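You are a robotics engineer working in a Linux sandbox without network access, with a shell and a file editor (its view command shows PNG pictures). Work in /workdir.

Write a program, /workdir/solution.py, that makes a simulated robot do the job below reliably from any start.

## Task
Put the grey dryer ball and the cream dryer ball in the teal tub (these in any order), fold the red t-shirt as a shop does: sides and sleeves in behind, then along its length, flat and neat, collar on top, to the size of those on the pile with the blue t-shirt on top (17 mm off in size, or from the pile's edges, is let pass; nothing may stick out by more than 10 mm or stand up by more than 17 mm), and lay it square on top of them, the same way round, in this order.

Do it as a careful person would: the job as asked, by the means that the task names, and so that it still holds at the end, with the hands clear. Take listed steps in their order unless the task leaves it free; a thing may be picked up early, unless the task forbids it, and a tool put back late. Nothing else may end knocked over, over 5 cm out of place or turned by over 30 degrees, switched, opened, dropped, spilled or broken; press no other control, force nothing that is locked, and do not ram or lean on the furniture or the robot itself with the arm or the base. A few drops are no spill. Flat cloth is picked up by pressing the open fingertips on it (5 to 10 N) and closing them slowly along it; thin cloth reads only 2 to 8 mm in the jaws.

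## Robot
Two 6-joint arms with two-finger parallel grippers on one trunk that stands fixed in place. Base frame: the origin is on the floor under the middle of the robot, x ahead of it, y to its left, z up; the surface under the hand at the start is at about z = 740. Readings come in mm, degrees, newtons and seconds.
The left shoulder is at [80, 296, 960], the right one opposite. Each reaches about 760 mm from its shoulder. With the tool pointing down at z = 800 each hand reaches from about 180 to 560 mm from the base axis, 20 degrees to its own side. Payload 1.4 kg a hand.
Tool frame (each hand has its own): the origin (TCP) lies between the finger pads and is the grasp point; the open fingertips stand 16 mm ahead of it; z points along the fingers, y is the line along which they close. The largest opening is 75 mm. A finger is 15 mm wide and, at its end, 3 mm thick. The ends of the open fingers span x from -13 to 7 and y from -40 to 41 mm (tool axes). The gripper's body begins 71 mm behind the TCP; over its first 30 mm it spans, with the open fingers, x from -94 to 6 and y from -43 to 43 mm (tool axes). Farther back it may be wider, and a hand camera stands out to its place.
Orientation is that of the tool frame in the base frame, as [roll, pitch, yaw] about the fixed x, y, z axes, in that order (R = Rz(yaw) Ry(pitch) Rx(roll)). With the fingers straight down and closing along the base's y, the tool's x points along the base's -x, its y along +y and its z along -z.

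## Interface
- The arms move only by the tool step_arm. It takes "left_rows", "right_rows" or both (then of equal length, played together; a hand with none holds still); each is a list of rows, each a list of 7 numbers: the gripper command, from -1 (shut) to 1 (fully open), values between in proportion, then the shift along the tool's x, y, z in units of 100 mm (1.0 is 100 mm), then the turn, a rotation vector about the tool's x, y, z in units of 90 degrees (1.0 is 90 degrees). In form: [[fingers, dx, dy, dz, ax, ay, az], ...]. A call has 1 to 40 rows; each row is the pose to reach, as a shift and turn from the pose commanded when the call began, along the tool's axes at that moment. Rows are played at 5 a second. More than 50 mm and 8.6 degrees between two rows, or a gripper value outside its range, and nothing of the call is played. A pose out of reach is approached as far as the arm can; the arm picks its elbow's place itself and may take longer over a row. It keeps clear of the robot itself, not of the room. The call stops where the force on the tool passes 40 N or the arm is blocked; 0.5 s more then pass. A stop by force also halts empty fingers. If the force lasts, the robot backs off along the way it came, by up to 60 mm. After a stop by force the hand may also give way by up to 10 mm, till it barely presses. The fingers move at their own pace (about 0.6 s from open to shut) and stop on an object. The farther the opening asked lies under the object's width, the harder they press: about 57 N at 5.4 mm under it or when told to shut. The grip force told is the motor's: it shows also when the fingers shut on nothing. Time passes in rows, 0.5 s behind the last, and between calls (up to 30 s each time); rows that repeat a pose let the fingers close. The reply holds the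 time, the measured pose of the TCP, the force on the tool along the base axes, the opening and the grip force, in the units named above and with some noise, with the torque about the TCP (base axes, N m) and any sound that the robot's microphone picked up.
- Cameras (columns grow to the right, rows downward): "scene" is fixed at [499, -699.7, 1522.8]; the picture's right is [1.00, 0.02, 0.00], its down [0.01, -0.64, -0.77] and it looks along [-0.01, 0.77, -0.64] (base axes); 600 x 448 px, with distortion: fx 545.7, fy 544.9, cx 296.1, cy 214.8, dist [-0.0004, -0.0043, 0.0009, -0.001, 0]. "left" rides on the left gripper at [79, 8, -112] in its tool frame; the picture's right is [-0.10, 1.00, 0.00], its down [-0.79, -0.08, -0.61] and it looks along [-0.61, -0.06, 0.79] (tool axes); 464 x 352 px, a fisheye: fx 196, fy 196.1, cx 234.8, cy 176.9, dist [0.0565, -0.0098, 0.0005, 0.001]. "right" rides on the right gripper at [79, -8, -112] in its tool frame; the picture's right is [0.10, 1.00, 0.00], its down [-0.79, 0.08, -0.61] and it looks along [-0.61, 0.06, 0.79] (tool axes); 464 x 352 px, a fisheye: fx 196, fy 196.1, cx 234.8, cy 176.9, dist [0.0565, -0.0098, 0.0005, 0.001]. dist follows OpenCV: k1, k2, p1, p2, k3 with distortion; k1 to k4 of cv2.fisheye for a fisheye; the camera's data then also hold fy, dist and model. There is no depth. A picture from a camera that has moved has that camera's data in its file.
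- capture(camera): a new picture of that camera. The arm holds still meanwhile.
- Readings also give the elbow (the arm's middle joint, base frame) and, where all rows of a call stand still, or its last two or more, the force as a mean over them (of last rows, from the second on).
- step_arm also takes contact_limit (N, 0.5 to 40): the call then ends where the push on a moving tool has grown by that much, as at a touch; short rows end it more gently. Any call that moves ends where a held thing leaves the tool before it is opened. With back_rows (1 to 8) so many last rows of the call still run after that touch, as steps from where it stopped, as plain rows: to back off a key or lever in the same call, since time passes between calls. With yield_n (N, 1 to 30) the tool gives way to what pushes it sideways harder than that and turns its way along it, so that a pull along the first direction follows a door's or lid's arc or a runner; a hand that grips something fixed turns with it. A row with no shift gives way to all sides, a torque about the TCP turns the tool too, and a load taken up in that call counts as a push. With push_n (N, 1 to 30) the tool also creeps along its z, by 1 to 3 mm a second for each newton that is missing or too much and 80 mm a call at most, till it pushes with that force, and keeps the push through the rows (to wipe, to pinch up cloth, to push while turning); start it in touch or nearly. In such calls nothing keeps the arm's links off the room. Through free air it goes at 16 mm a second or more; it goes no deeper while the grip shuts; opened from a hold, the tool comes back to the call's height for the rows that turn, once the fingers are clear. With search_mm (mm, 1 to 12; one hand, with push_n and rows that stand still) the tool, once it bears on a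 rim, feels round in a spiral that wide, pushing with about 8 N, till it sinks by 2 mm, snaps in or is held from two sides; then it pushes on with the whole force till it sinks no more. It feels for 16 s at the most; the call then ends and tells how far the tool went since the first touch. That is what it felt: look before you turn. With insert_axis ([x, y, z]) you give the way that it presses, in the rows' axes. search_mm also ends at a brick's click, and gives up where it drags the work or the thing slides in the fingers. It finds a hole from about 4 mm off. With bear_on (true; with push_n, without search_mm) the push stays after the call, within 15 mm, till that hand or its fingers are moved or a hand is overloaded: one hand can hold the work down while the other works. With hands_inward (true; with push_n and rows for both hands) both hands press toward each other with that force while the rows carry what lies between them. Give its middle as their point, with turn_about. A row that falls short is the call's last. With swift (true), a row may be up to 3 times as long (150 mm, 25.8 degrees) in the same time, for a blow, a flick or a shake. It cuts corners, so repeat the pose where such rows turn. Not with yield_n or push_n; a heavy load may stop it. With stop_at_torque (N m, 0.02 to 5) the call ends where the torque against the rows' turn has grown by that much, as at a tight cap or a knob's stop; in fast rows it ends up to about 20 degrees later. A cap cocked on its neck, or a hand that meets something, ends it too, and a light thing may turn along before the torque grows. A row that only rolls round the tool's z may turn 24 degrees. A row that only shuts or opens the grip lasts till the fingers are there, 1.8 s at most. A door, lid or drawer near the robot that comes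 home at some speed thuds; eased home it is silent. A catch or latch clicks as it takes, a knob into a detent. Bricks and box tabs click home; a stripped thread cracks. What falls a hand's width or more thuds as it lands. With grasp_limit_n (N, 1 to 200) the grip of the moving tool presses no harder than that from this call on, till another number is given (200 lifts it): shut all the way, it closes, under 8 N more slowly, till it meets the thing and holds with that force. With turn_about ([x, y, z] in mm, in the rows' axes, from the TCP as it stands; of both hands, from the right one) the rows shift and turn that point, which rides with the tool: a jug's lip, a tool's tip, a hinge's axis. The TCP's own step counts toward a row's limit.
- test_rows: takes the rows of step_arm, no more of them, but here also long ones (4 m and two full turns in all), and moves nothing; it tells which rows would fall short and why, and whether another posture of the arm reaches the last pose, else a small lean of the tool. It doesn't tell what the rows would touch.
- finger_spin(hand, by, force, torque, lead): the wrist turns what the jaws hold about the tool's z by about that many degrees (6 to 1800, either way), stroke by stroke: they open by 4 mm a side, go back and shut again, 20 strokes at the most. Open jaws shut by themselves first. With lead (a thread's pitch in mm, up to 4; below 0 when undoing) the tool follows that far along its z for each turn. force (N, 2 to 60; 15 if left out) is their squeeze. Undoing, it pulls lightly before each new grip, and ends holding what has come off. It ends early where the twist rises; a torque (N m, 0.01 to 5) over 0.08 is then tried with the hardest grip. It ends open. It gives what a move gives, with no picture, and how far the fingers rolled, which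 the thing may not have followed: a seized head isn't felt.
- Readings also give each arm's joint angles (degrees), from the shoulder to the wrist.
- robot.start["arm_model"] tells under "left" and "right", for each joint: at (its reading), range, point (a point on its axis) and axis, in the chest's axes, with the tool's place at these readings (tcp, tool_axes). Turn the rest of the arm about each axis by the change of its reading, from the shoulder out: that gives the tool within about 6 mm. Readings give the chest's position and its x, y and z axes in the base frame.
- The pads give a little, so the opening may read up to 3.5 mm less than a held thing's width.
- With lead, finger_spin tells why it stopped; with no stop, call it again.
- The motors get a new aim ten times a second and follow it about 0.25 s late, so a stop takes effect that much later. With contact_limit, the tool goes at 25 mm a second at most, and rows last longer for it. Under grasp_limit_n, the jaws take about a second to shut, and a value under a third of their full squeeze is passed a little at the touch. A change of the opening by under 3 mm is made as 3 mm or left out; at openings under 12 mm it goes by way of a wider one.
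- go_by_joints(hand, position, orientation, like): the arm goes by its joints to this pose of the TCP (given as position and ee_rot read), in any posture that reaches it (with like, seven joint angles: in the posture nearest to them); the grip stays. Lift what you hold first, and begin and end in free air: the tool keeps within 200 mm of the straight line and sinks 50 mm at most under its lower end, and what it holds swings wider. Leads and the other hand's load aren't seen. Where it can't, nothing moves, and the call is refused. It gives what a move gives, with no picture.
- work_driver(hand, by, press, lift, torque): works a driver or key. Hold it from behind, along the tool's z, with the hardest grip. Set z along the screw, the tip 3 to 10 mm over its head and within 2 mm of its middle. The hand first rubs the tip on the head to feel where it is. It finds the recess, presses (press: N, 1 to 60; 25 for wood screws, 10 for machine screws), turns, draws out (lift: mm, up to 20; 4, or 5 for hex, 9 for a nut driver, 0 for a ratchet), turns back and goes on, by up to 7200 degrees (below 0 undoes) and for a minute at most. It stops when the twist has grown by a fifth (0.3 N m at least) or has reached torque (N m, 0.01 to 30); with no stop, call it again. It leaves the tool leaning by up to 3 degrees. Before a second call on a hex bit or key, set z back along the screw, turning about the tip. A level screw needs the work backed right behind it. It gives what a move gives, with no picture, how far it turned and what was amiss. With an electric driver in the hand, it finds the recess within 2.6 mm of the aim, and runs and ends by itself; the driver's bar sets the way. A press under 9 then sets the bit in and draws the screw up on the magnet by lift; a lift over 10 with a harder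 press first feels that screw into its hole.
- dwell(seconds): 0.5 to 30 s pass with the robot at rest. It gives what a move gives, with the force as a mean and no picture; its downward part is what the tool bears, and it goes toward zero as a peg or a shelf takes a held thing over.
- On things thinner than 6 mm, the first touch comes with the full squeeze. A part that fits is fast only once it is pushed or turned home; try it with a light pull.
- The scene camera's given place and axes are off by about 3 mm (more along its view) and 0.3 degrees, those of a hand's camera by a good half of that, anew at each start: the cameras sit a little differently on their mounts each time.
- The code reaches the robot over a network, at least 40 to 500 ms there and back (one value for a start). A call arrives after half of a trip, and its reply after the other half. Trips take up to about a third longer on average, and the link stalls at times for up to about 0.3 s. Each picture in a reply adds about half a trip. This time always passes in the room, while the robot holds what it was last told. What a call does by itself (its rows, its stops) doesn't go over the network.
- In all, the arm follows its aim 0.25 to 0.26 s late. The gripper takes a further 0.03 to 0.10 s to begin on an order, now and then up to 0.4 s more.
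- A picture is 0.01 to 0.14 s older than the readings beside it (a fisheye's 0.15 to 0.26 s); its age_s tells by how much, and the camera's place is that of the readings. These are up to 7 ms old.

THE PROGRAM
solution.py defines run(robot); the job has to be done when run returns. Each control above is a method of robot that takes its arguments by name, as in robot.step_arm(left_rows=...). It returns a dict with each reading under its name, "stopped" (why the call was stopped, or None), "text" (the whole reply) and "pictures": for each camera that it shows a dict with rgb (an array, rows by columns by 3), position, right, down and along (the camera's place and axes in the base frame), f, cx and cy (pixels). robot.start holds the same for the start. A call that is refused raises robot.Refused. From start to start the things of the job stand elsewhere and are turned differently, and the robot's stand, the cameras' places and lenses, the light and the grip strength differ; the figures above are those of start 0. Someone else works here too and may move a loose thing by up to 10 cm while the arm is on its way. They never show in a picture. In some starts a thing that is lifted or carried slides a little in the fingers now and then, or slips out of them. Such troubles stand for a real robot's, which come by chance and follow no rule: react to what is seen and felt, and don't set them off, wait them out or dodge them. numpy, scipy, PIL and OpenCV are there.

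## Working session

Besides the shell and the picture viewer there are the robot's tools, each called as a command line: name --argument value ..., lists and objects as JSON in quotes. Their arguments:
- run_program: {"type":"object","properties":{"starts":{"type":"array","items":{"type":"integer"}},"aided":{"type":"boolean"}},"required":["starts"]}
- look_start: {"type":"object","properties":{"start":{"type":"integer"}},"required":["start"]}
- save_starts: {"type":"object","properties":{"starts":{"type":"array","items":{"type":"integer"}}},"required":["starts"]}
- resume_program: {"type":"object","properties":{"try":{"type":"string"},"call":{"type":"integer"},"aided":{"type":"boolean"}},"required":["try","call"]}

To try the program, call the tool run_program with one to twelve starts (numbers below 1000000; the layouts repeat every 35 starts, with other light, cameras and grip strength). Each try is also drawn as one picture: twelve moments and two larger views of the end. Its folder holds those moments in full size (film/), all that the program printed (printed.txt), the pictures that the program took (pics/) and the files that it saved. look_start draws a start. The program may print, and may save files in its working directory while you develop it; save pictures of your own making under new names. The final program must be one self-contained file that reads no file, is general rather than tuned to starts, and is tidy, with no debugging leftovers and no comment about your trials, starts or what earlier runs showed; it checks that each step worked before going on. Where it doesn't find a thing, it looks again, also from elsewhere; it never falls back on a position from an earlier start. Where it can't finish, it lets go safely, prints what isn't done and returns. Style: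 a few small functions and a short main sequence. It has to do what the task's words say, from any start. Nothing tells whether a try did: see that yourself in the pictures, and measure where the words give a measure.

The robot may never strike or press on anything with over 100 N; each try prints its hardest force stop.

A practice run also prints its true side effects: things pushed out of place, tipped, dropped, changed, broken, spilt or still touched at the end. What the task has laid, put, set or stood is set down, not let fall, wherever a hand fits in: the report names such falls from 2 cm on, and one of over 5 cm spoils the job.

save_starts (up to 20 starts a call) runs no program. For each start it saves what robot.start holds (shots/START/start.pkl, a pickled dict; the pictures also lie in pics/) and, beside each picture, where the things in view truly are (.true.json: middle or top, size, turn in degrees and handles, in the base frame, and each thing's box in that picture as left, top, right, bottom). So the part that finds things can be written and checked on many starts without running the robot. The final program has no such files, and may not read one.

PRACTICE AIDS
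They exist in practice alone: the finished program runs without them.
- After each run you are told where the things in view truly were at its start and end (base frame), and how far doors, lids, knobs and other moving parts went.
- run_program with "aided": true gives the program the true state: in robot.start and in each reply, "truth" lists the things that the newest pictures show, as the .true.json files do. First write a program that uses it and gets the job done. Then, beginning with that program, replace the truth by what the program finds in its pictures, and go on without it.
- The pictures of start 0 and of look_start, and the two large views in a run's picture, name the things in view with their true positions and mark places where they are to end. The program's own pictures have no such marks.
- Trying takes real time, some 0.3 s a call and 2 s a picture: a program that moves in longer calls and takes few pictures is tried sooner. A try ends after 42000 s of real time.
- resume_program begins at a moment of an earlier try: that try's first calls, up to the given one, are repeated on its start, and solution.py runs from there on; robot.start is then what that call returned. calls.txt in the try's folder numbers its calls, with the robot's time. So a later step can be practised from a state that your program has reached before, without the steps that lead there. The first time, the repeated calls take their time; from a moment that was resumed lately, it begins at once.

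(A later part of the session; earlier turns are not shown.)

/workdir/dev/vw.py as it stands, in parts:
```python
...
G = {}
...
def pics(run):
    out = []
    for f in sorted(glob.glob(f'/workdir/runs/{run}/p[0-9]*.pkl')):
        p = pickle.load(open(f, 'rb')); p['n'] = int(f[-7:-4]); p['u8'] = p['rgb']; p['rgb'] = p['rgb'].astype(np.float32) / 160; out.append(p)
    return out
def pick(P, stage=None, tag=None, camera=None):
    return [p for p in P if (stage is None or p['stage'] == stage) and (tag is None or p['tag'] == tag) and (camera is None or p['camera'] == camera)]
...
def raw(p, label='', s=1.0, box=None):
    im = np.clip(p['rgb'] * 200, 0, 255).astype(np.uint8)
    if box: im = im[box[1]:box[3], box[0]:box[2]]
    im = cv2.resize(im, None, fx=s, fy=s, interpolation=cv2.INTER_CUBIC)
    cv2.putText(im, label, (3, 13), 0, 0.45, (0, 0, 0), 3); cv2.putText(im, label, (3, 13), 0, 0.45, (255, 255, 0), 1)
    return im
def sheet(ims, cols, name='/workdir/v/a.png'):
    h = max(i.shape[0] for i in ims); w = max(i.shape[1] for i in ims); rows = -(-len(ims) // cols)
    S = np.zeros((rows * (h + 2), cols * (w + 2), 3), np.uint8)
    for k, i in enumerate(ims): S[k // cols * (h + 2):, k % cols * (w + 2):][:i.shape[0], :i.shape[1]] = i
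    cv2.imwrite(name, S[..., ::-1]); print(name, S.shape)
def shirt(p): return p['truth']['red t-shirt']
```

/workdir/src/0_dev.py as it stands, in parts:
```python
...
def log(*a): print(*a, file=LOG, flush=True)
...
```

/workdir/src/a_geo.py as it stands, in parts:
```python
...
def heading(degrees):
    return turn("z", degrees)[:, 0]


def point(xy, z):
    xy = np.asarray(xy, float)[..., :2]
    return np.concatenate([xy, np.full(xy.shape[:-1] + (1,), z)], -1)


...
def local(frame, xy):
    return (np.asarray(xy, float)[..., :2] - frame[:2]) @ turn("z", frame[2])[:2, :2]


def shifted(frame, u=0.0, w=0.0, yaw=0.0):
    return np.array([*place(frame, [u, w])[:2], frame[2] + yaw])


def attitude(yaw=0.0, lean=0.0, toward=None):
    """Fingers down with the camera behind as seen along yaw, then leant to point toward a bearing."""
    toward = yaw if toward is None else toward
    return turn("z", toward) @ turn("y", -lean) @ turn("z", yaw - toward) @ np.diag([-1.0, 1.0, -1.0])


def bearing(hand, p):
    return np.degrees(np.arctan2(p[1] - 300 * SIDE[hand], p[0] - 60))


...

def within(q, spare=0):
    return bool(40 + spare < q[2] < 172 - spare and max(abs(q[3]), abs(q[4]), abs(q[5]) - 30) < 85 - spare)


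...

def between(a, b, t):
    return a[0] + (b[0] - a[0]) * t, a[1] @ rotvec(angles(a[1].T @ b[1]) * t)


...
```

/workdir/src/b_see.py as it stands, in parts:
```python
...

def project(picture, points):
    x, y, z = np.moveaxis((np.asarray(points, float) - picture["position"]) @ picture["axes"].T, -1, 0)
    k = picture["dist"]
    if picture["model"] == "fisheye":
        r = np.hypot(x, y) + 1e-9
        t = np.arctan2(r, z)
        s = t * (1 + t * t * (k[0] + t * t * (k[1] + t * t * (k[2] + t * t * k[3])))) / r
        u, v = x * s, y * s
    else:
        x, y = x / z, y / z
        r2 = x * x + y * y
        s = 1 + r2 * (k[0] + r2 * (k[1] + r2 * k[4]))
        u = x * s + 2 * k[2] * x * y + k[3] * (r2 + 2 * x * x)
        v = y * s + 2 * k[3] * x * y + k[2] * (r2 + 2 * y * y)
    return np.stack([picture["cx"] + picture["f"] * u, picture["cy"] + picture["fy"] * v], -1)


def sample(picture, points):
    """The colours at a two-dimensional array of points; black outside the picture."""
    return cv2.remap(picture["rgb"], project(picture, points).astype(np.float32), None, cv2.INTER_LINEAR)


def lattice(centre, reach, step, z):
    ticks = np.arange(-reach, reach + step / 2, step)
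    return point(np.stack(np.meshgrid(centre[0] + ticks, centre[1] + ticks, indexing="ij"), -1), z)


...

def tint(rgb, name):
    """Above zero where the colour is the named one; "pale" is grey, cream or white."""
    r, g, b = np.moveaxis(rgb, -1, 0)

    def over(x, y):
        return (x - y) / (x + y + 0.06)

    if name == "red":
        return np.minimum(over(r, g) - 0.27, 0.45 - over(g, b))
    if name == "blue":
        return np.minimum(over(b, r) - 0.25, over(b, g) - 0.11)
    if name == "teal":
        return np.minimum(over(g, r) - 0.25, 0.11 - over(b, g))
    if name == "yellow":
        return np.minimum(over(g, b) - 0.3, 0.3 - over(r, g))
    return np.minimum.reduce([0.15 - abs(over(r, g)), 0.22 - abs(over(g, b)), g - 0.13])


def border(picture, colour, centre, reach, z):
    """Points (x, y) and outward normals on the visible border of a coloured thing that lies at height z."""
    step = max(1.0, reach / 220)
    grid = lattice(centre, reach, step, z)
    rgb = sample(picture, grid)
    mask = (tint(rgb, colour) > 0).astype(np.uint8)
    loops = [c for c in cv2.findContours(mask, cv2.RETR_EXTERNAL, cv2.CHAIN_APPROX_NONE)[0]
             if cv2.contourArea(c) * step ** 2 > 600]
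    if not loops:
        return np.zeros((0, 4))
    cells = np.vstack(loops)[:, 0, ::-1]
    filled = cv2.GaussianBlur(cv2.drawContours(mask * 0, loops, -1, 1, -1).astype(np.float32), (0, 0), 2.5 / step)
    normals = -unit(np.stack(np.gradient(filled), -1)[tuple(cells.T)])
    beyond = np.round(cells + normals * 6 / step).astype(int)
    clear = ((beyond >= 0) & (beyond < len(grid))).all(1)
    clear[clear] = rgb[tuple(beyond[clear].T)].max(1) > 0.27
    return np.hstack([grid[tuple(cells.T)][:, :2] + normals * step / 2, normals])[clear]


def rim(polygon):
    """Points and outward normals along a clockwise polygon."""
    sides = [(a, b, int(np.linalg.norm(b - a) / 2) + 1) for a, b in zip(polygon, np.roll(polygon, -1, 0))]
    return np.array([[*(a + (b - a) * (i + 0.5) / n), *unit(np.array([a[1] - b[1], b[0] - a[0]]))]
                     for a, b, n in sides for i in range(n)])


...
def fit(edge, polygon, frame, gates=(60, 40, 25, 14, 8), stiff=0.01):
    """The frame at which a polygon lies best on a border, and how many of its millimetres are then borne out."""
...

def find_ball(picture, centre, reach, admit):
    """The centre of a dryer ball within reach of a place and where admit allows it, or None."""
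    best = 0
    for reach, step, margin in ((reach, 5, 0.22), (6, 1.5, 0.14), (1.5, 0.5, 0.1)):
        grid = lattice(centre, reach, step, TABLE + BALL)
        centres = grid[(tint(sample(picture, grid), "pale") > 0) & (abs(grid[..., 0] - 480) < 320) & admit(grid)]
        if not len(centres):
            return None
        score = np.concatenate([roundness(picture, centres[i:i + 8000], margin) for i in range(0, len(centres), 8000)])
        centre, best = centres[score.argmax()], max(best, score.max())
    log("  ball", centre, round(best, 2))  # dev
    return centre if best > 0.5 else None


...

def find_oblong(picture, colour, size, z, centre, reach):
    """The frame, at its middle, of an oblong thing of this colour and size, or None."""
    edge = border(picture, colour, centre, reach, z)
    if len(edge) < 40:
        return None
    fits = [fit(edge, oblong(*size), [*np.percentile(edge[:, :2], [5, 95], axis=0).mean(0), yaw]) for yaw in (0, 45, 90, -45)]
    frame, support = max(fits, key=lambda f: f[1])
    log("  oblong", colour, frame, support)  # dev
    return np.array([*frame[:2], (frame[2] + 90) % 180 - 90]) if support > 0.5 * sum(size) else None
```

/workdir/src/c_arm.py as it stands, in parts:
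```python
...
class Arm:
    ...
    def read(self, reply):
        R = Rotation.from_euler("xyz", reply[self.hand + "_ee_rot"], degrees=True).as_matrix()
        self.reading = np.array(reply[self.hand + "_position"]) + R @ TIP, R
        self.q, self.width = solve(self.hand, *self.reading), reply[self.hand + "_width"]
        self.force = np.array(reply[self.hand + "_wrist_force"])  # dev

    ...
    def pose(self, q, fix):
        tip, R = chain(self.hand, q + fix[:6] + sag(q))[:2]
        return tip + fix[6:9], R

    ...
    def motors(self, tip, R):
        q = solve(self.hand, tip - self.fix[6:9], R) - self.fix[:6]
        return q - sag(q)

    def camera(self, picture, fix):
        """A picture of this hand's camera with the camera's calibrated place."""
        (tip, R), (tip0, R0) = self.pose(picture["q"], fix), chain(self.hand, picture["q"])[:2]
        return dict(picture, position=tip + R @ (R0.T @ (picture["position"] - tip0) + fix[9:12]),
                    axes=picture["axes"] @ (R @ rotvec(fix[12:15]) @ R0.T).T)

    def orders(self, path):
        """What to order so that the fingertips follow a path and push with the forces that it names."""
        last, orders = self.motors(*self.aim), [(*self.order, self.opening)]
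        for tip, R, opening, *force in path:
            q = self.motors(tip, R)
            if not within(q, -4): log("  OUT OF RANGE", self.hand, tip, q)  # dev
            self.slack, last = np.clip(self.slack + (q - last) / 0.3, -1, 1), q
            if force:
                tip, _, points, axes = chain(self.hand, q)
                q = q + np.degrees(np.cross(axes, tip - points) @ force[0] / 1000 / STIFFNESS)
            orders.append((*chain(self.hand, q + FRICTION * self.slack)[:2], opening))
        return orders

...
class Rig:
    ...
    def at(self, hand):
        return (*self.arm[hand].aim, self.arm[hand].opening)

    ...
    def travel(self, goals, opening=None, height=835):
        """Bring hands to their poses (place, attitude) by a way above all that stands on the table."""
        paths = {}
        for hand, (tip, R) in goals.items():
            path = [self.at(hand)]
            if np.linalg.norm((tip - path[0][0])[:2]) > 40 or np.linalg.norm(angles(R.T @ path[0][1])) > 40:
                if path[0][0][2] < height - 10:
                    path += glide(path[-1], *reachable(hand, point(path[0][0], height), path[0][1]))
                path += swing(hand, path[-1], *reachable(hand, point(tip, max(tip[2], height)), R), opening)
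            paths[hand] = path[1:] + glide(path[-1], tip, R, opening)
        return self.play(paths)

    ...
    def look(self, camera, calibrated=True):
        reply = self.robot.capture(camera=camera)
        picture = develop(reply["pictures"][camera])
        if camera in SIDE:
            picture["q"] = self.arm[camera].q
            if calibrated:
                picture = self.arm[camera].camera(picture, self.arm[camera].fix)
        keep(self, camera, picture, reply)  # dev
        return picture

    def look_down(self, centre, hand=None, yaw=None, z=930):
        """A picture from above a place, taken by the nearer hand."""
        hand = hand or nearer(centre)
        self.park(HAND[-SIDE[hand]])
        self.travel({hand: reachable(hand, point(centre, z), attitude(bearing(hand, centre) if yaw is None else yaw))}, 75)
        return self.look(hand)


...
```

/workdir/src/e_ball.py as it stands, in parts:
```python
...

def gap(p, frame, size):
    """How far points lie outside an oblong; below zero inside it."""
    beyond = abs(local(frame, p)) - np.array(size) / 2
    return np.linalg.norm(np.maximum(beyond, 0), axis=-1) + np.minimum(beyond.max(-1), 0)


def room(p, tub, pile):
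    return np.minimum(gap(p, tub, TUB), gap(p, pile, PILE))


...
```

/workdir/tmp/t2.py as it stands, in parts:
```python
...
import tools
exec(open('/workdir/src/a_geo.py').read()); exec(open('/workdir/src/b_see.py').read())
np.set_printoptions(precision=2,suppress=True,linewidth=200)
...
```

View /workdir/v/a.png

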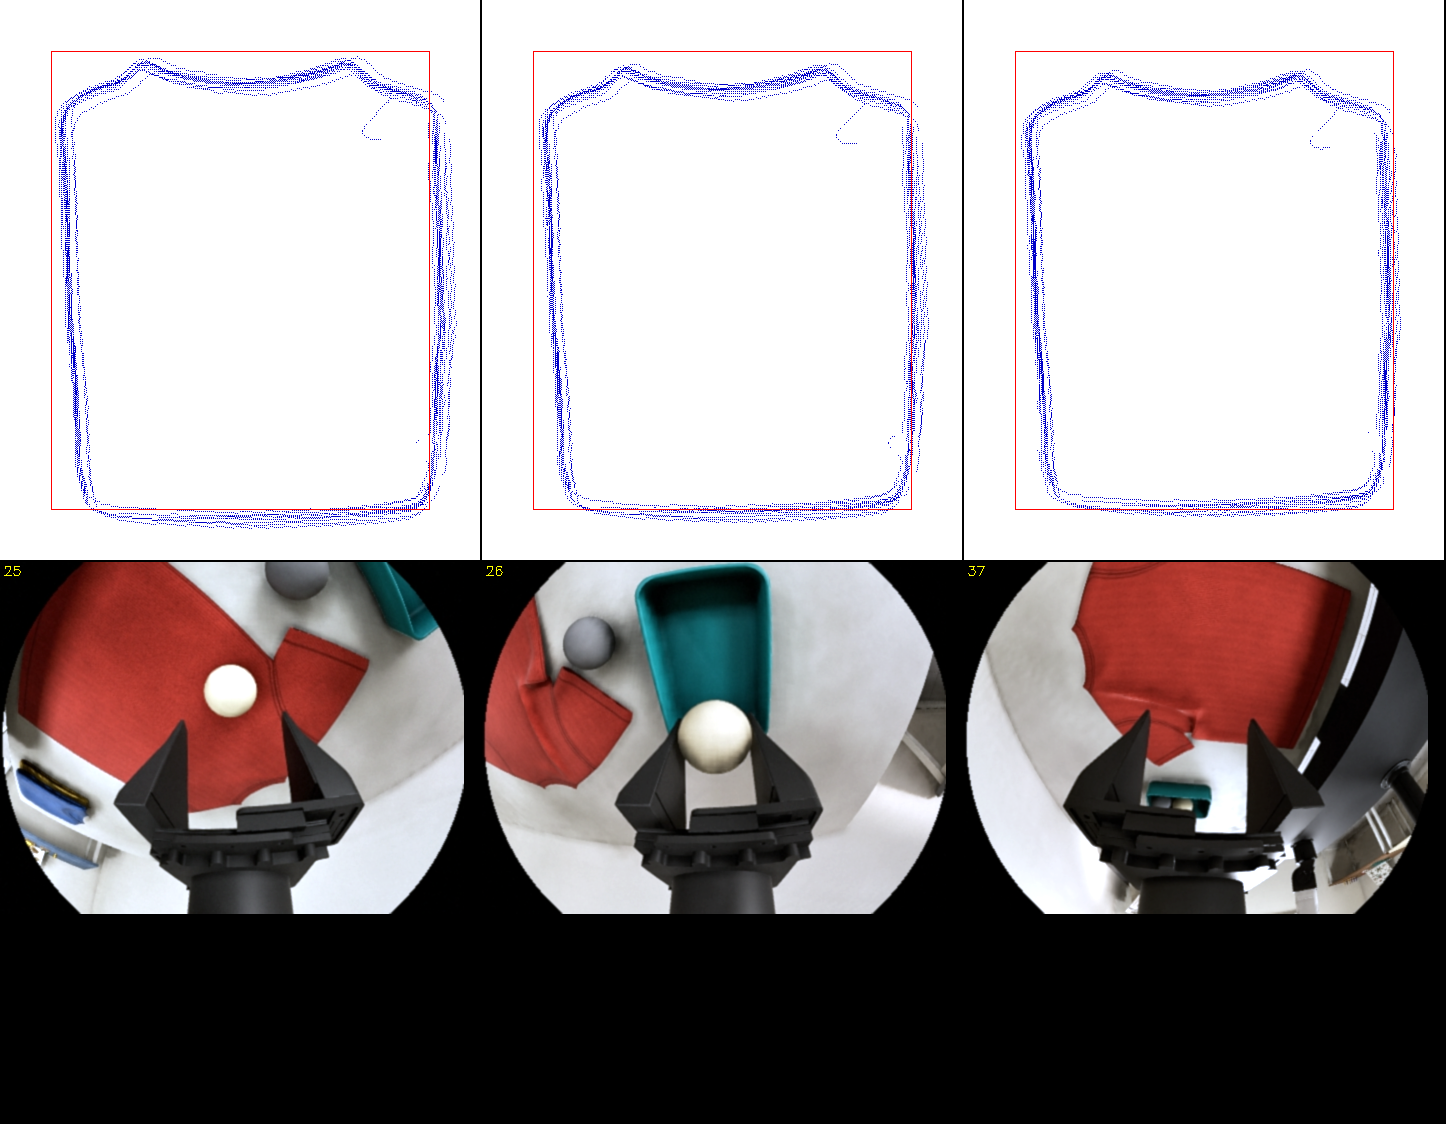

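```bash
cd /workdir && cat > tmp/v7.py <<'E'
import sys; sys.path.insert(0,'/workdir/dev')
from vw import *
np.set_printoptions(precision=0,suppress=True,linewidth=200)
def profile(p,fr,us,z):
    g=G['place'](fr,np.stack(np.meshgrid(np.array(us,float),np.arange(-300,300,0.5),indexing='ij'),-1),z)
    m=G['tint'](G['sample'](p,g),'red')>0
    return np.array([[-300+0.5*np.flatnonzero(r)[0],-300+0.5*np.flatnonzero(r)[-1]] if r.any() else [0,0] for r in m])
us=[20,60,100,150,200,240,300,360,410]
for k in [22,6,27,34,17,1,29,14,20,33]:
    P=pics(f'010_start{k}'); L=open(f'/workdir/runs/010_start{k}/log.txt').read()
    def frame(p):
        m=re.search(r'pic %d \w+ find_cloth [^\n]*\n  cloth \[([^\]]*)\]'%p['n'],L); return np.array(m.group(1).split(),float)
    p=pick(P,'side 1','find_cloth')[-1]; fr=frame(p); e=profile(p,fr,us,747); t=shirt(p)
    side=1 if e[6,0]<-200 else -1
    neck=G['local'](fr,t['neck'])
    w1=np.r_[e[:5,1]-e[:5,0]-166.5, abs(e[6:,(1+side)//2]-neck[1])]
    p=pick(P,'side 2','find_cloth')[-1]; fr=frame(p); e=profile(p,fr,us,748); t=shirt(p); neck=G['local'](fr,t['neck'])
    p=pick(P,'length','find_cloth')[-1]; fr=frame(p); e2=profile(p,fr,[15,50,90,130,170],757)
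    g=G['place'](fr,np.stack(np.meshgrid(np.arange(-40,260,0.5),[-75.,-50,0,50,75],indexing='ij'),-1),757); m=(G['tint'](G['sample'](p,g),'red')>0).T
    print(k,side,'first',w1,'strip',e[:,1]-e[:,0],'off',round(e[-1].mean()-neck[1]),'packet W',e2[:,1]-e2[:,0],'L',np.array([0.5*np.ptp(np.flatnonzero(r)) for r in m]))
E
python tmp/v7.py
```

```text
22 -1 first [ 87.  90.  91.  92.  90. 174. 234. 143.] strip [190. 196. 199. 201. 196. 194. 190. 188. 182.] off -6 packet W [208. 202. 201. 202. 196.] L [202. 220. 210. 220. 204.]
6 -1 first [52. 85. 83. 82. 80. 76. 78. 80.] strip [192. 194. 193. 192. 188. 182. 180. 178. 178.] off 7 packet W [197. 195. 192. 192. 192.] L [198. 206. 203. 222. 206.]
27 -1 first [ 90.  91.  90.  90.  88. 168. 226. 141.] strip [194. 199. 184. 198. 194. 190. 188. 185. 178.] off 0 packet W [208. 205. 211. 211. 197.] L [203. 212. 206. 212. 202.]
34 -1 first [87. 86. 87. 85. 82. 76. 79. 80.] strip [193. 194. 198. 194. 188. 184. 180. 178. 173.] off 1 packet W [204. 203. 204. 198. 192.] L [206. 212. 204. 218. 207.]
17 -1 first [  3.  80.  81.  80.  79. 173. 232. 141.] strip [186. 195. 190. 188. 183. 182. 176. 177. 176.] off -2 packet W [198. 198. 210. 205. 203.] L [200. 221. 207. 210. 207.]
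1 -1 first [46. 89. 90. 90. 90. 83. 85. 86.] strip [184. 194. 196. 198. 194. 192. 187. 183. 180.] off 1 packet W [185. 204. 204. 202. 202.] L [208. 210. 205. 202. 197.]
29 -1 first [ 98.  98.  96.  94.  91. 182. 242. 156.] strip [200. 203. 204. 200. 192. 188. 182. 174. 166.] off -8 packet W [201. 204. 209. 210. 199.] L [204. 221. 204. 224. 214.]
14 -1 first [ 79.  82.  82.  82.  82. 166. 226. 144.] strip [182. 189. 192. 190. 186. 186. 182. 182. 179.] off -4 packet W [196. 199. 206. 208. 198.] L [200. 220. 208. 215. 212.]
20 -1 first [ 64.  92.  92.  90.  86. 186. 240. 155.] strip [190. 197. 196. 192. 186. 184. 178. 175. 172.] off -5 packet W [196. 194. 196. 198. 194.] L [206. 214. 201. 203. 202.]
33 -1 first [ 28.  92.  92.  90.  90. 175. 230. 142.] strip [186. 194. 190. 197. 192. 191. 190. 188. 186.] off -5 packet W [204. 198. 200. 202. 194.] L [206. 205. 207. 212. 214.]
```

```bash
cd /workdir && cp -r src src_010 && python - <<'E'
import re
def sub(path, old, new):
    s=open(path).read(); assert s.count(old)==1,(path,old,s.count(old)); open(path,'w').write(s.replace(old,new))
def cut(path, start, end, new=''):
    s=open(path).read(); i=s.index(start); j=s.index(end,i) if end else len(s); open(path,'w').write(s[:i]+new+s[j:])
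# geometry: reach moves into Arm
cut('src/a_geo.py','def within(q','def between(')
sub('src/a_geo.py','''def attitude(yaw''','''def gap(p, frame, size):
    """How far points lie outside an oblong; below zero inside it."""
    beyond = abs(local(frame, p)) - np.array(size) / 2
    return np.linalg.norm(np.maximum(beyond, 0), axis=-1) + np.minimum(beyond.max(-1), 0)


def attitude(yaw''')
sub('src/c_arm.py','''    def camera(self, picture, fix):''','''    def reaches(self, tip, R, spare=0):
        q = self.motors(tip, R)
        return 42 + spare < q[2] < 172 - spare and max(abs(q[3]), abs(q[4]), abs(q[5]) - 30) < 85 - spare

    def reaching(self, p, yaw=None, toward=None, least=0, spare=4):
        """The most upright attitude in which the fingertips reach a point."""
        leans = [attitude(bearing(self.hand, p) if yaw is None else yaw, lean, toward) for lean in range(least, 58, 2)]
        return next((R for R in leans if self.reaches(p, R, spare)), leans[0])

    def reachable(self, p, R):
        """A pose near to the given one, at its height, that is clear of the trunk and within the joints' ranges."""
        p = np.array([max(p[0], min(270, p[0] + p[2] - 790)), p[1], p[2]])
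        for _ in range(60):
            if self.motors(p, R)[2] < 48:
                p = p - 6 * heading(bearing(self.hand, p))
        limit = np.array([180, 180, 180, 80, 80, 108])
        return self.pose(np.clip(self.motors(p, R), -limit, limit), self.fix)

    def camera(self, picture, fix):''')
sub('src/c_arm.py','if not within(q, -4): log','if not self.reaches(tip, R, -5): log')
sub('src/c_arm.py','''            path = [self.at(hand)]
            if np''','''            path, reachable = [self.at(hand)], self.arm[hand].reachable
            if np''')
sub('src/c_arm.py','*reachable(hand, point(path[0][0], height)','*reachable(point(path[0][0], height)')
sub('src/c_arm.py','*reachable(hand, point(tip, max','*reachable(point(tip, max')
sub('src/c_arm.py','{hand: reachable(hand, point(centre, z)','{hand: self.arm[hand].reachable(point(centre, z)')
sub('src/c_arm.py','''            picture["q"] = self.arm[camera].q
            if calibrated:
                picture = self.arm[camera].camera(picture, self.arm[camera].fix)
''','''            arm = self.arm[camera]
            picture["q"] = arm.q
            picture["whole"] = np.clip(picture["rgb"] * 160, 0, 255).astype(np.uint8)  # dev
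            hide_gripper(picture, *arm.reading, arm.width, arm.width > arm.opening + 30)
            if calibrated:
                picture = arm.camera(picture, arm.fix)
''')
sub('src/b_see.py','''def tint(rgb''','''def hide_gripper(picture, tip, R, width, with_ball):
    """Paint a hand's own fingers, and a ball between them, black in its camera's picture."""
    scale = picture["f"] / 196
    middle, left, right = project(picture, [tip + R[:, 1] * width * s / 2 for s in (0, -1, 1)])
    shapes = [left + FINGER * scale, right + FINGER * [-scale, scale], middle + PALM * scale]
    for shape in shapes:
        cv2.fillPoly(picture["rgb"], [shape.astype(np.int32)], 0)
    if with_ball:
        cv2.circle(picture["rgb"], tuple(int(v) for v in project(picture, tip - R[:, 2] * 9)), int(46 * scale), 0, -1)


def tint(rgb''')
sub('src/b_see.py','''def project(''','''# Outlines of a finger and of the gripper's body in a hand's picture, in pixels from the fingertip.
FINGER = np.array([[6, -6], [-5, -6], [-78, 84], [-60, 125], [16, 125]])
PALM = np.array([[-118, 88], [118, 88], [118, 150], [70, 220], [-70, 220], [-118, 150]])


def project(''')
sub('src/b_see.py','.max(1) > 0.27','.max(1) > 0.17')
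sub('src/b_see.py','def find_ball(picture, centre, reach, admit):','def find_ball(picture, centre, reach, admit, least=0.5):')
sub('src/b_see.py','(abs(grid[..., 0] - 480) < 320)','(abs(grid[..., 0] - 500) < 310)')
sub('src/b_see.py','best > 0.5','best > least')
cut('src/b_see.py','def find_oblong(',None,'''def find_shape(picture, colour, polygon, z, centre, reach):
    """The frame of a thing of this colour and outline, or None."""
    edge = border(picture, colour, centre, reach, z)
    if len(edge) < 40:
        return None
    starts = [[*np.percentile(edge[:, :2], [5, 95], axis=0).mean(0), yaw] for yaw in (0, 45, 90, -45)]
    frame, support = max((fit(edge, polygon, start) for start in starts + [centre] * (len(centre) == 3)), key=lambda f: f[1])
    log("  shape", colour, frame, support)  # dev
    return frame if support > 0.55 * len(rim(polygon)) else None


def find_packet(picture, centre, z):
    """The frame at the middle of the folded shirt's fold, pointing to its collar, and its length and width; or None."""
    edge, grid = border(picture, "red", centre, 260, z), lattice(centre, 200, 1.5, z + 12)
    rgb = sample(picture, grid)
    loops = cv2.findContours((tint(rgb, "red") > 0).astype(np.uint8), cv2.RETR_EXTERNAL, cv2.CHAIN_APPROX_NONE)[0]
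    if len(edge) < 200 or not loops:
        return None
    inside = cv2.erode(cv2.drawContours(np.zeros(grid.shape[:2], np.uint8), loops, -1, 1, -1), np.ones((21, 21))) > 0
    sun, waves = (grid[inside & (tint(rgb, name) > 0.03)] for name in ("yellow", "pale"))
    if min(len(sun), len(waves)) < 40:
        return None
    ahead = np.median(sun, 0) - np.median(waves, 0)
    v = np.array([*np.percentile(edge[:, :2], [5, 95], axis=0).mean(0), np.degrees(np.arctan2(ahead[1], ahead[0])), 212, 188])
    log("  print", v[:3], len(sun), len(waves))  # dev
    for scale in (20, 4):
        v = least_squares(lambda v: gap(edge, v[:3], v[3:]), v, loss="soft_l1", f_scale=scale, max_nfev=30).x
    frame = shifted(v[:3], -v[3] / 2)
    log("  packet", frame, v[3:], "tips", np.percentile(local(frame, edge), [0.3, 99.7], axis=0).T.ravel())  # dev
    return frame, v[3:]
''')
cut('src/e_ball.py','def gap(','def room(')
E
cat > tmp/v8.py <<'E'
import sys; sys.path.insert(0,'/workdir/dev')
from vw import *
np.set_printoptions(precision=1,suppress=True,linewidth=200)
G['log']=lambda *a: print(*a,end=' ')
def hide(p,width,ball=False):
    hand=p['camera']; s=G['SIDE'][hand]
    A=np.array([[-0.10*s,1,0],[-0.79,-0.08*s,-0.61],[-0.61,-0.06*s,0.79]]); U,_,Vt=np.linalg.svd(A); A=U@Vt
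    R=p['axes'].T@A; tip=p['position']-R@(np.array([79,8*s,-112])-G['TIP'])
    q=dict(p,rgb=p['rgb'].copy()); G['hide_gripper'](q,tip,R,width,ball); return q
if __name__=='__main__':
    A=[]
    for k in (29,34,1):
        P=pics(f'010_start{k}')
        for p,w,b in ((pick(P,'balls','take_ball')[0],75,0),(pick(P,'balls','stow_balls')[1],50,1),(pick(P,'side 1','pinch')[1],30,0),(pick(P,'length','pinch')[1],30,0)):
            q=hide(p,w,b); q['rgb']=np.where(q['rgb'].max(-1,keepdims=True)==0,p['rgb']+[0,0.35,0],p['rgb']); A.append(raw(q,str(k),0.8))
    sheet(A,4)
    for k in [22,6,27,34,17,1,29,14,20,33]:
        P=pics(f'010_start{k}')
        for st,z in (('length',757),('turn',757),('behind',757),('draw',797)):
            p=pick(P,st,'find_cloth')[-1]; print(k,st,end=' '); G['find_packet'](hide(p,75),shirt(p)['centre'],z); print()
E
python tmp/v8.py
```

```text
/workdir/v/a.png (852, 1492, 3)
22 length   print [ 330.6   33.7 -170.5] 657 493   packet [ 434.2   36.9 -177. ] [208.3 201.3] tips [  -1.8  222.4 -105.5  104. ] 
22 turn   print [344.2  37.3  37.9] 373 283   packet [258.  -19.   33.9] [205.9 195.7] tips [  -3.1  217.5 -100.6  104.1] 
22 behind   print [ 577.3 -405.4    8.7] 509 309   packet [ 470.3 -415.6    8.1] [204.9 198.8] tips [  -4.5  219.1 -100.7  102.5] 
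22 draw   print [ 296.7 -445.8   15.3] 462 384   packet [ 195.8 -456.8    7.8] [200.3 191.7] tips [ -3.5 210.3 -97.9 100.8] 
6 length   print [ 332.5  -20.5 -177.7] 702 531   packet [ 428.2  -13.8 -176. ] [200.9 193.6] tips [ -2.5 205.2 -99.7  99. ] 
6 turn   print [346.4  -7.7  26.6] 505 448   packet [249.7 -53.2  25.7] [202.3 191.5] tips [ -4.6 213.8 -97.2  99.8] 
6 behind   print [ 598.6 -328.2   11.8] 623 462   packet [ 494.5 -337.4    7.6] [208.4 188.4] tips [ -3.1 226.7 -96.2  96.8] 
6 draw   print [ 304.6 -362.    21.8] 490 419   packet [ 202.2 -386.    12.8] [203.7 184.3] tips [ -5.8 207.9 -95.   93.5] 
27 length   print [ 331.9   25.7 -175.2] 596 496   packet [ 436.4   32.4 -176.2] [208.  207.3] tips [  -1.5  222.7 -107.5  109.1] 
27 turn   print [322.1  40.8  69.1] 475 211   packet [260.9 -40.2  54.5] [205.4 208.5] tips [  -6.9  221.5 -107.   110.7] 
27 behind 
27 draw   print [ 346.3 -402.6  152.7] 295 42   packet [ 478.4 -411.2  175.9] [274.5 138.7] tips [-20.8 279.  -83.7  77.4] 
34 length   print [ 321.7    6.3 -177.6] 643 603   packet [ 425.2    8.4 -178.1] [205.5 200.3] tips [  -1.6  219.3 -103.9  103.1] 
34 turn   print [343.3   8.4   2.4] 619 542   packet [243.2  -2.9   8.9] [204.5 199.5] tips [  -2.1  215.4 -103.6  103.6] 
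34 behind   print [ 578.2 -269.7    0. ] 592 446   packet [ 476.4 -271.4    1.5] [200.5 196.9] tips [  -3.2  209.9 -100.3  100.4] 
34 draw   print [ 303.  -260.4   -7.1] 636 501   packet [ 199.7 -259.1   -0.6] [205.9 198.3] tips [  -5.6  212.2 -102.1  102.4] 
17 length   print [ 334.2   28.5 -172.9] 709 603   packet [ 441.3   31.  -178.7] [208.7 201.3] tips [  -1.7  223.1 -104.1  109.9] 
17 turn   print [ 334.2   28.  -172.9] 677 513   packet [ 441.8   31.6 -178.4] [209.7 199.8] tips [  -2.3  224.5 -103.5  111.1] 
17 behind 
17 draw 
1 length   print [332.  -17.1 174.8] 573 483   packet [435.  -17.3 179.8] [204.7 203.3] tips [  -2.1  213.  -103.4  102.5] 
1 turn   print [354.  -31.2  -2.4] 611 413   packet [254.9 -54.9  15.4] [203.1 194. ] tips [ -2.6 210.4 -99.4 101.9] 
1 behind   print [ 529.6 -337.2  -11.3] 580 445   packet [ 429.5 -331.1   -4.2] [200.3 192.9] tips [ -3.  209.6 -98.6 100. ] 
1 draw   print [ 285.2 -317.6  -24.4] 595 459   packet [ 178.8 -300.9  -10.8] [182.8 189. ] tips [ -5.7 190.1 -96.7  98.9] 
29 length   print [ 322.9    3.7 -177.5] 488 465   packet [ 429.2    8.2 -177.7] [208.5 205.1] tips [  -2.2  223.7 -105.2  106.6] 
29 turn   print [321.4  29.1  46.7] 358 304   packet [245.3 -48.4  49.9] [207.1 203.1] tips [  -5.5  218.2 -104.   105.2] 
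29 behind   print [ 556.8 -501.1   90. ] 658 226   packet [ 565.5 -602.7   94.3] [206.5 211.2] tips [  -1.7  220.2 -109.5  109.3] 
29 draw   print [ 286.1 -546.9   92.5] 514 438   packet [ 295.4 -649.4   93.7] [203.6 216.6] tips [  -1.9  215.2 -113.5  114.3] 
14 length   print [ 329.3   -0.5 -177.6] 602 582   packet [ 433.    -4.8 -182.1] [207.9 202. ] tips [  -1.3  218.9 -105.4  104.3] 
14 turn   print [329.9  -1.7 180. ] 529 546   packet [434.7  -4.5 178.5] [208.8 201.9] tips [  -2.   220.1 -105.2  104.4] 
14 behind 
14 draw 
20 length   print [323.8  36.9 170.1] 591 489   packet [426.3  38.4 180.6] [203.5 195.9] tips [ -2.5 215.2 -99.4 100.2] 
20 turn   print [327.2  53.1  12.3] 531 405   packet [238.    3.2  28.3] [202.1 194.5] tips [  -3.8  210.2 -100.6  104.4] 
20 behind   print [ 541.6 -396.7   -9.9] 535 461   packet [ 441.6 -394.4   -1.1] [198.5 190.6] tips [ -3.7 206.6 -97.7  99.4] 
20 draw   print [ 281.9 -389.2   -5. ] 639 450   packet [ 179.8 -385.9   -2.3] [203.9 190.2] tips [ -3.3 211.4 -98.  101. ] 
33 length   print [ 329.6   31.3 -173.2] 600 635   packet [ 432.8   35.6 -177.8] [206.  199.7] tips [  -1.4  212.5 -104.1  103.4] 
33 turn   print [401.3  37.   24.2] 519 398   packet [310.1 -13.7  29.2] [206.8 201.1] tips [  -3.   211.4 -103.7  105.6] 
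33 behind 
33 draw   print [ 372.3 -413.9    8.1] 488 337   packet [ 265.8 -431.3    9.7] [209.8 195.6] tips [  -5.2  216.5 -101.   103.5] 
```

View /workdir/v/a.png

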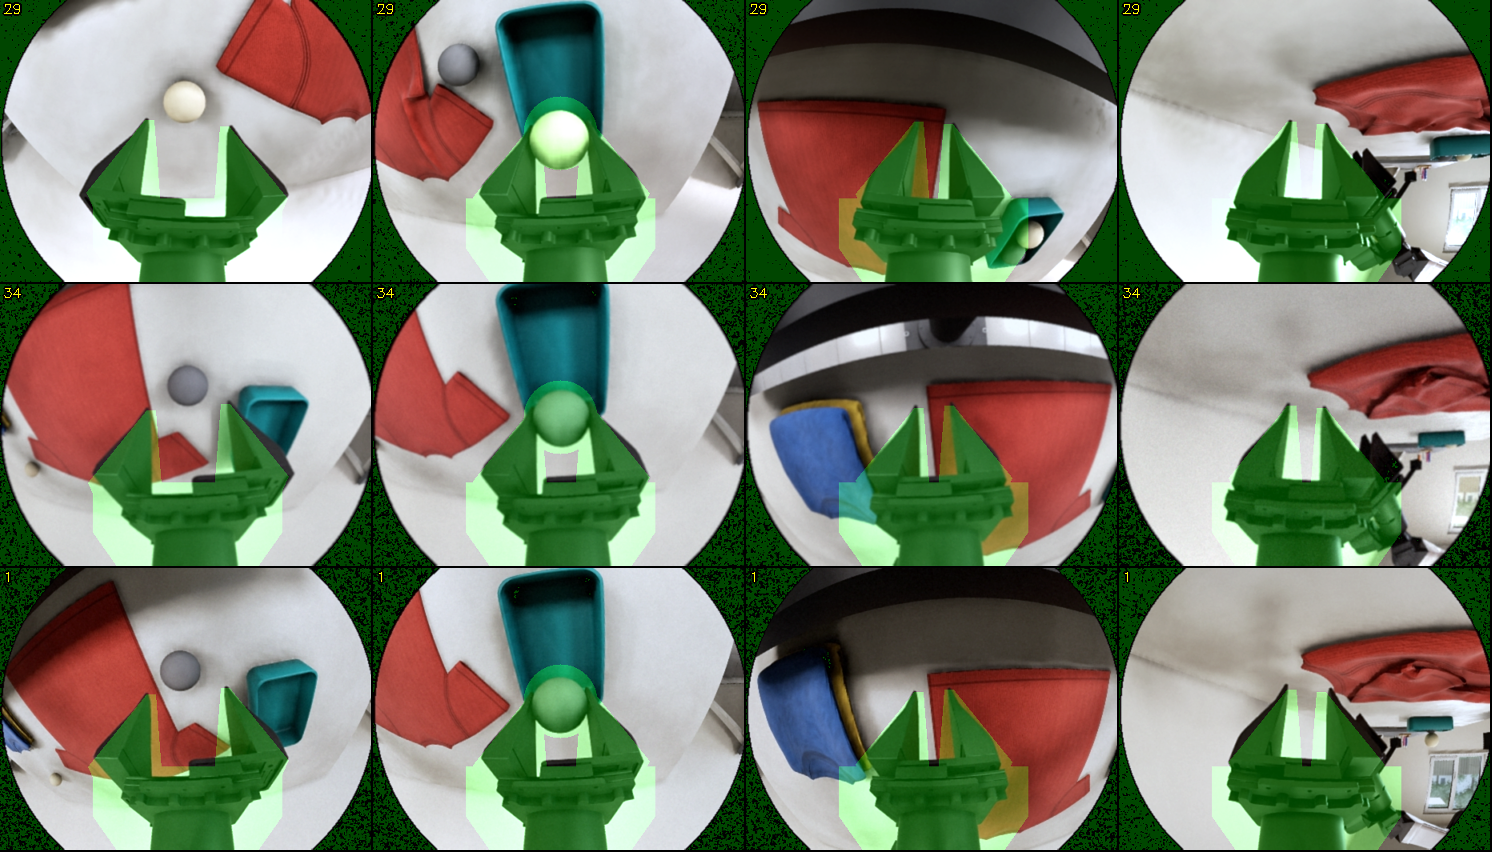

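```bash
cd /workdir && cat > tmp/v9.py <<'E'
import sys; sys.path.insert(0,'/workdir/dev')
from vw import *
import ast
np.set_printoptions(precision=0,suppress=True,linewidth=200)
Ls={22:208,6:201,27:208,34:205.5,17:208.7,1:204.7,29:208.5,14:208,20:203.5,33:206}
for k in Ls:
    L=open(f'/workdir/runs/010_start{k}/log.txt').read(); pre,post=L.split('== length')
    t0=ast.literal_eval('{'+pre.split('TRUTH')[-1].split('{',1)[1].split('\n')[0]); t1=ast.literal_eval('{'+post.split('TRUTH')[1].split('{',1)[1].split('\n')[0])
    fr=np.array(re.findall(r'cloth \[([^\]]*)\]',pre)[-1].split(),float)
    at=lambda tag:[np.array(m.split(),float) for m in re.findall(tag+r' [lr] at \[([^\]]*)\]',post)]
    pin=at('pinch/play')[2:4]; land=at('fold_length/play')[:2]
    n0=G['local'](fr,t0['neck'])[0]; loc=lambda p:G['local'](fr,p)+[435-n0,0]
    a=np.array([loc(p) for p in pin]); b=np.array([loc(p) for p in land])
    print(k,'neck u',round(n0),'pinch',a.ravel(),'land',b.ravel(),'z',np.array(land)[:,2],'line',round((a[:,0].mean()+b[:,0].mean())/2),'neck after',loc(t1['neck']),t1['neck'][2],'hem',np.array([loc(c)[0] for c in t0['own_corners'][:2]+t1['own_corners'][:2]]),'L',Ls[k])
E
python tmp/v9.py
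```

```text
22 neck u 435 pinch [397.  73. 410. -61.] land [ 29.  71.  29. -73.] z [775. 774.] line 216 neck after [-1.  0.] 748.0 hem [25. 16. 16. 11.] L 208
6 neck u 436 pinch [412.  64. 412. -64.] land [ 32.  68.  32. -71.] z [774. 778.] line 222 neck after [  3. -13.] 758.0 hem [13. 19.  6.  7.] L 201
27 neck u 433 pinch [404.  73. 409. -61.] land [ 33.  69.  33. -70.] z [776. 775.] line 220 neck after [ 4. -5.] 748.0 hem [20. 17. 16. 13.] L 208
34 neck u 429 pinch [415.  66. 403. -60.] land [ 35.  68.  23. -71.] z [776. 775.] line 219 neck after [-3. 10.] 748.0 hem [27. 28.  8. 13.] L 205.5
17 neck u 432 pinch [413.  60. 411. -63.] land [ 38.  74.  28. -74.] z [775. 778.] line 222 neck after [7. 0.] 751.0 hem [26. 18. 16. 16.] L 208.7
1 neck u 434 pinch [403.  54. 402. -63.] land [ 38.  65.  38. -65.] z [776. 776.] line 220 neck after [8. 4.] 747.0 hem [14. 19. 10. 13.] L 204.7
29 neck u 420 pinch [405.  57. 413. -64.] land [ 29.  71.  33. -73.] z [776. 778.] line 220 neck after [-4. 12.] 742.0 hem [28. 25. 26. 15.] L 208.5
14 neck u 436 pinch [409.  59. 418. -65.] land [ 36.  73.  24. -69.] z [780. 787.] line 222 neck after [-0.  3.] 748.0 hem [26. 27. 16. 17.] L 208
20 neck u 434 pinch [402.  60. 410. -62.] land [ 26.  69.  29. -70.] z [777. 775.] line 217 neck after [24.  3.] 748.0 hem [22. 18. 16. 14.] L 203.5
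33 neck u 438 pinch [410.  70. 412. -55.] land [ 30.  68.  33. -66.] z [768. 770.] line 221 neck after [13. -0.] 747.0 hem [23. 13.  9.  3.] L 206
```

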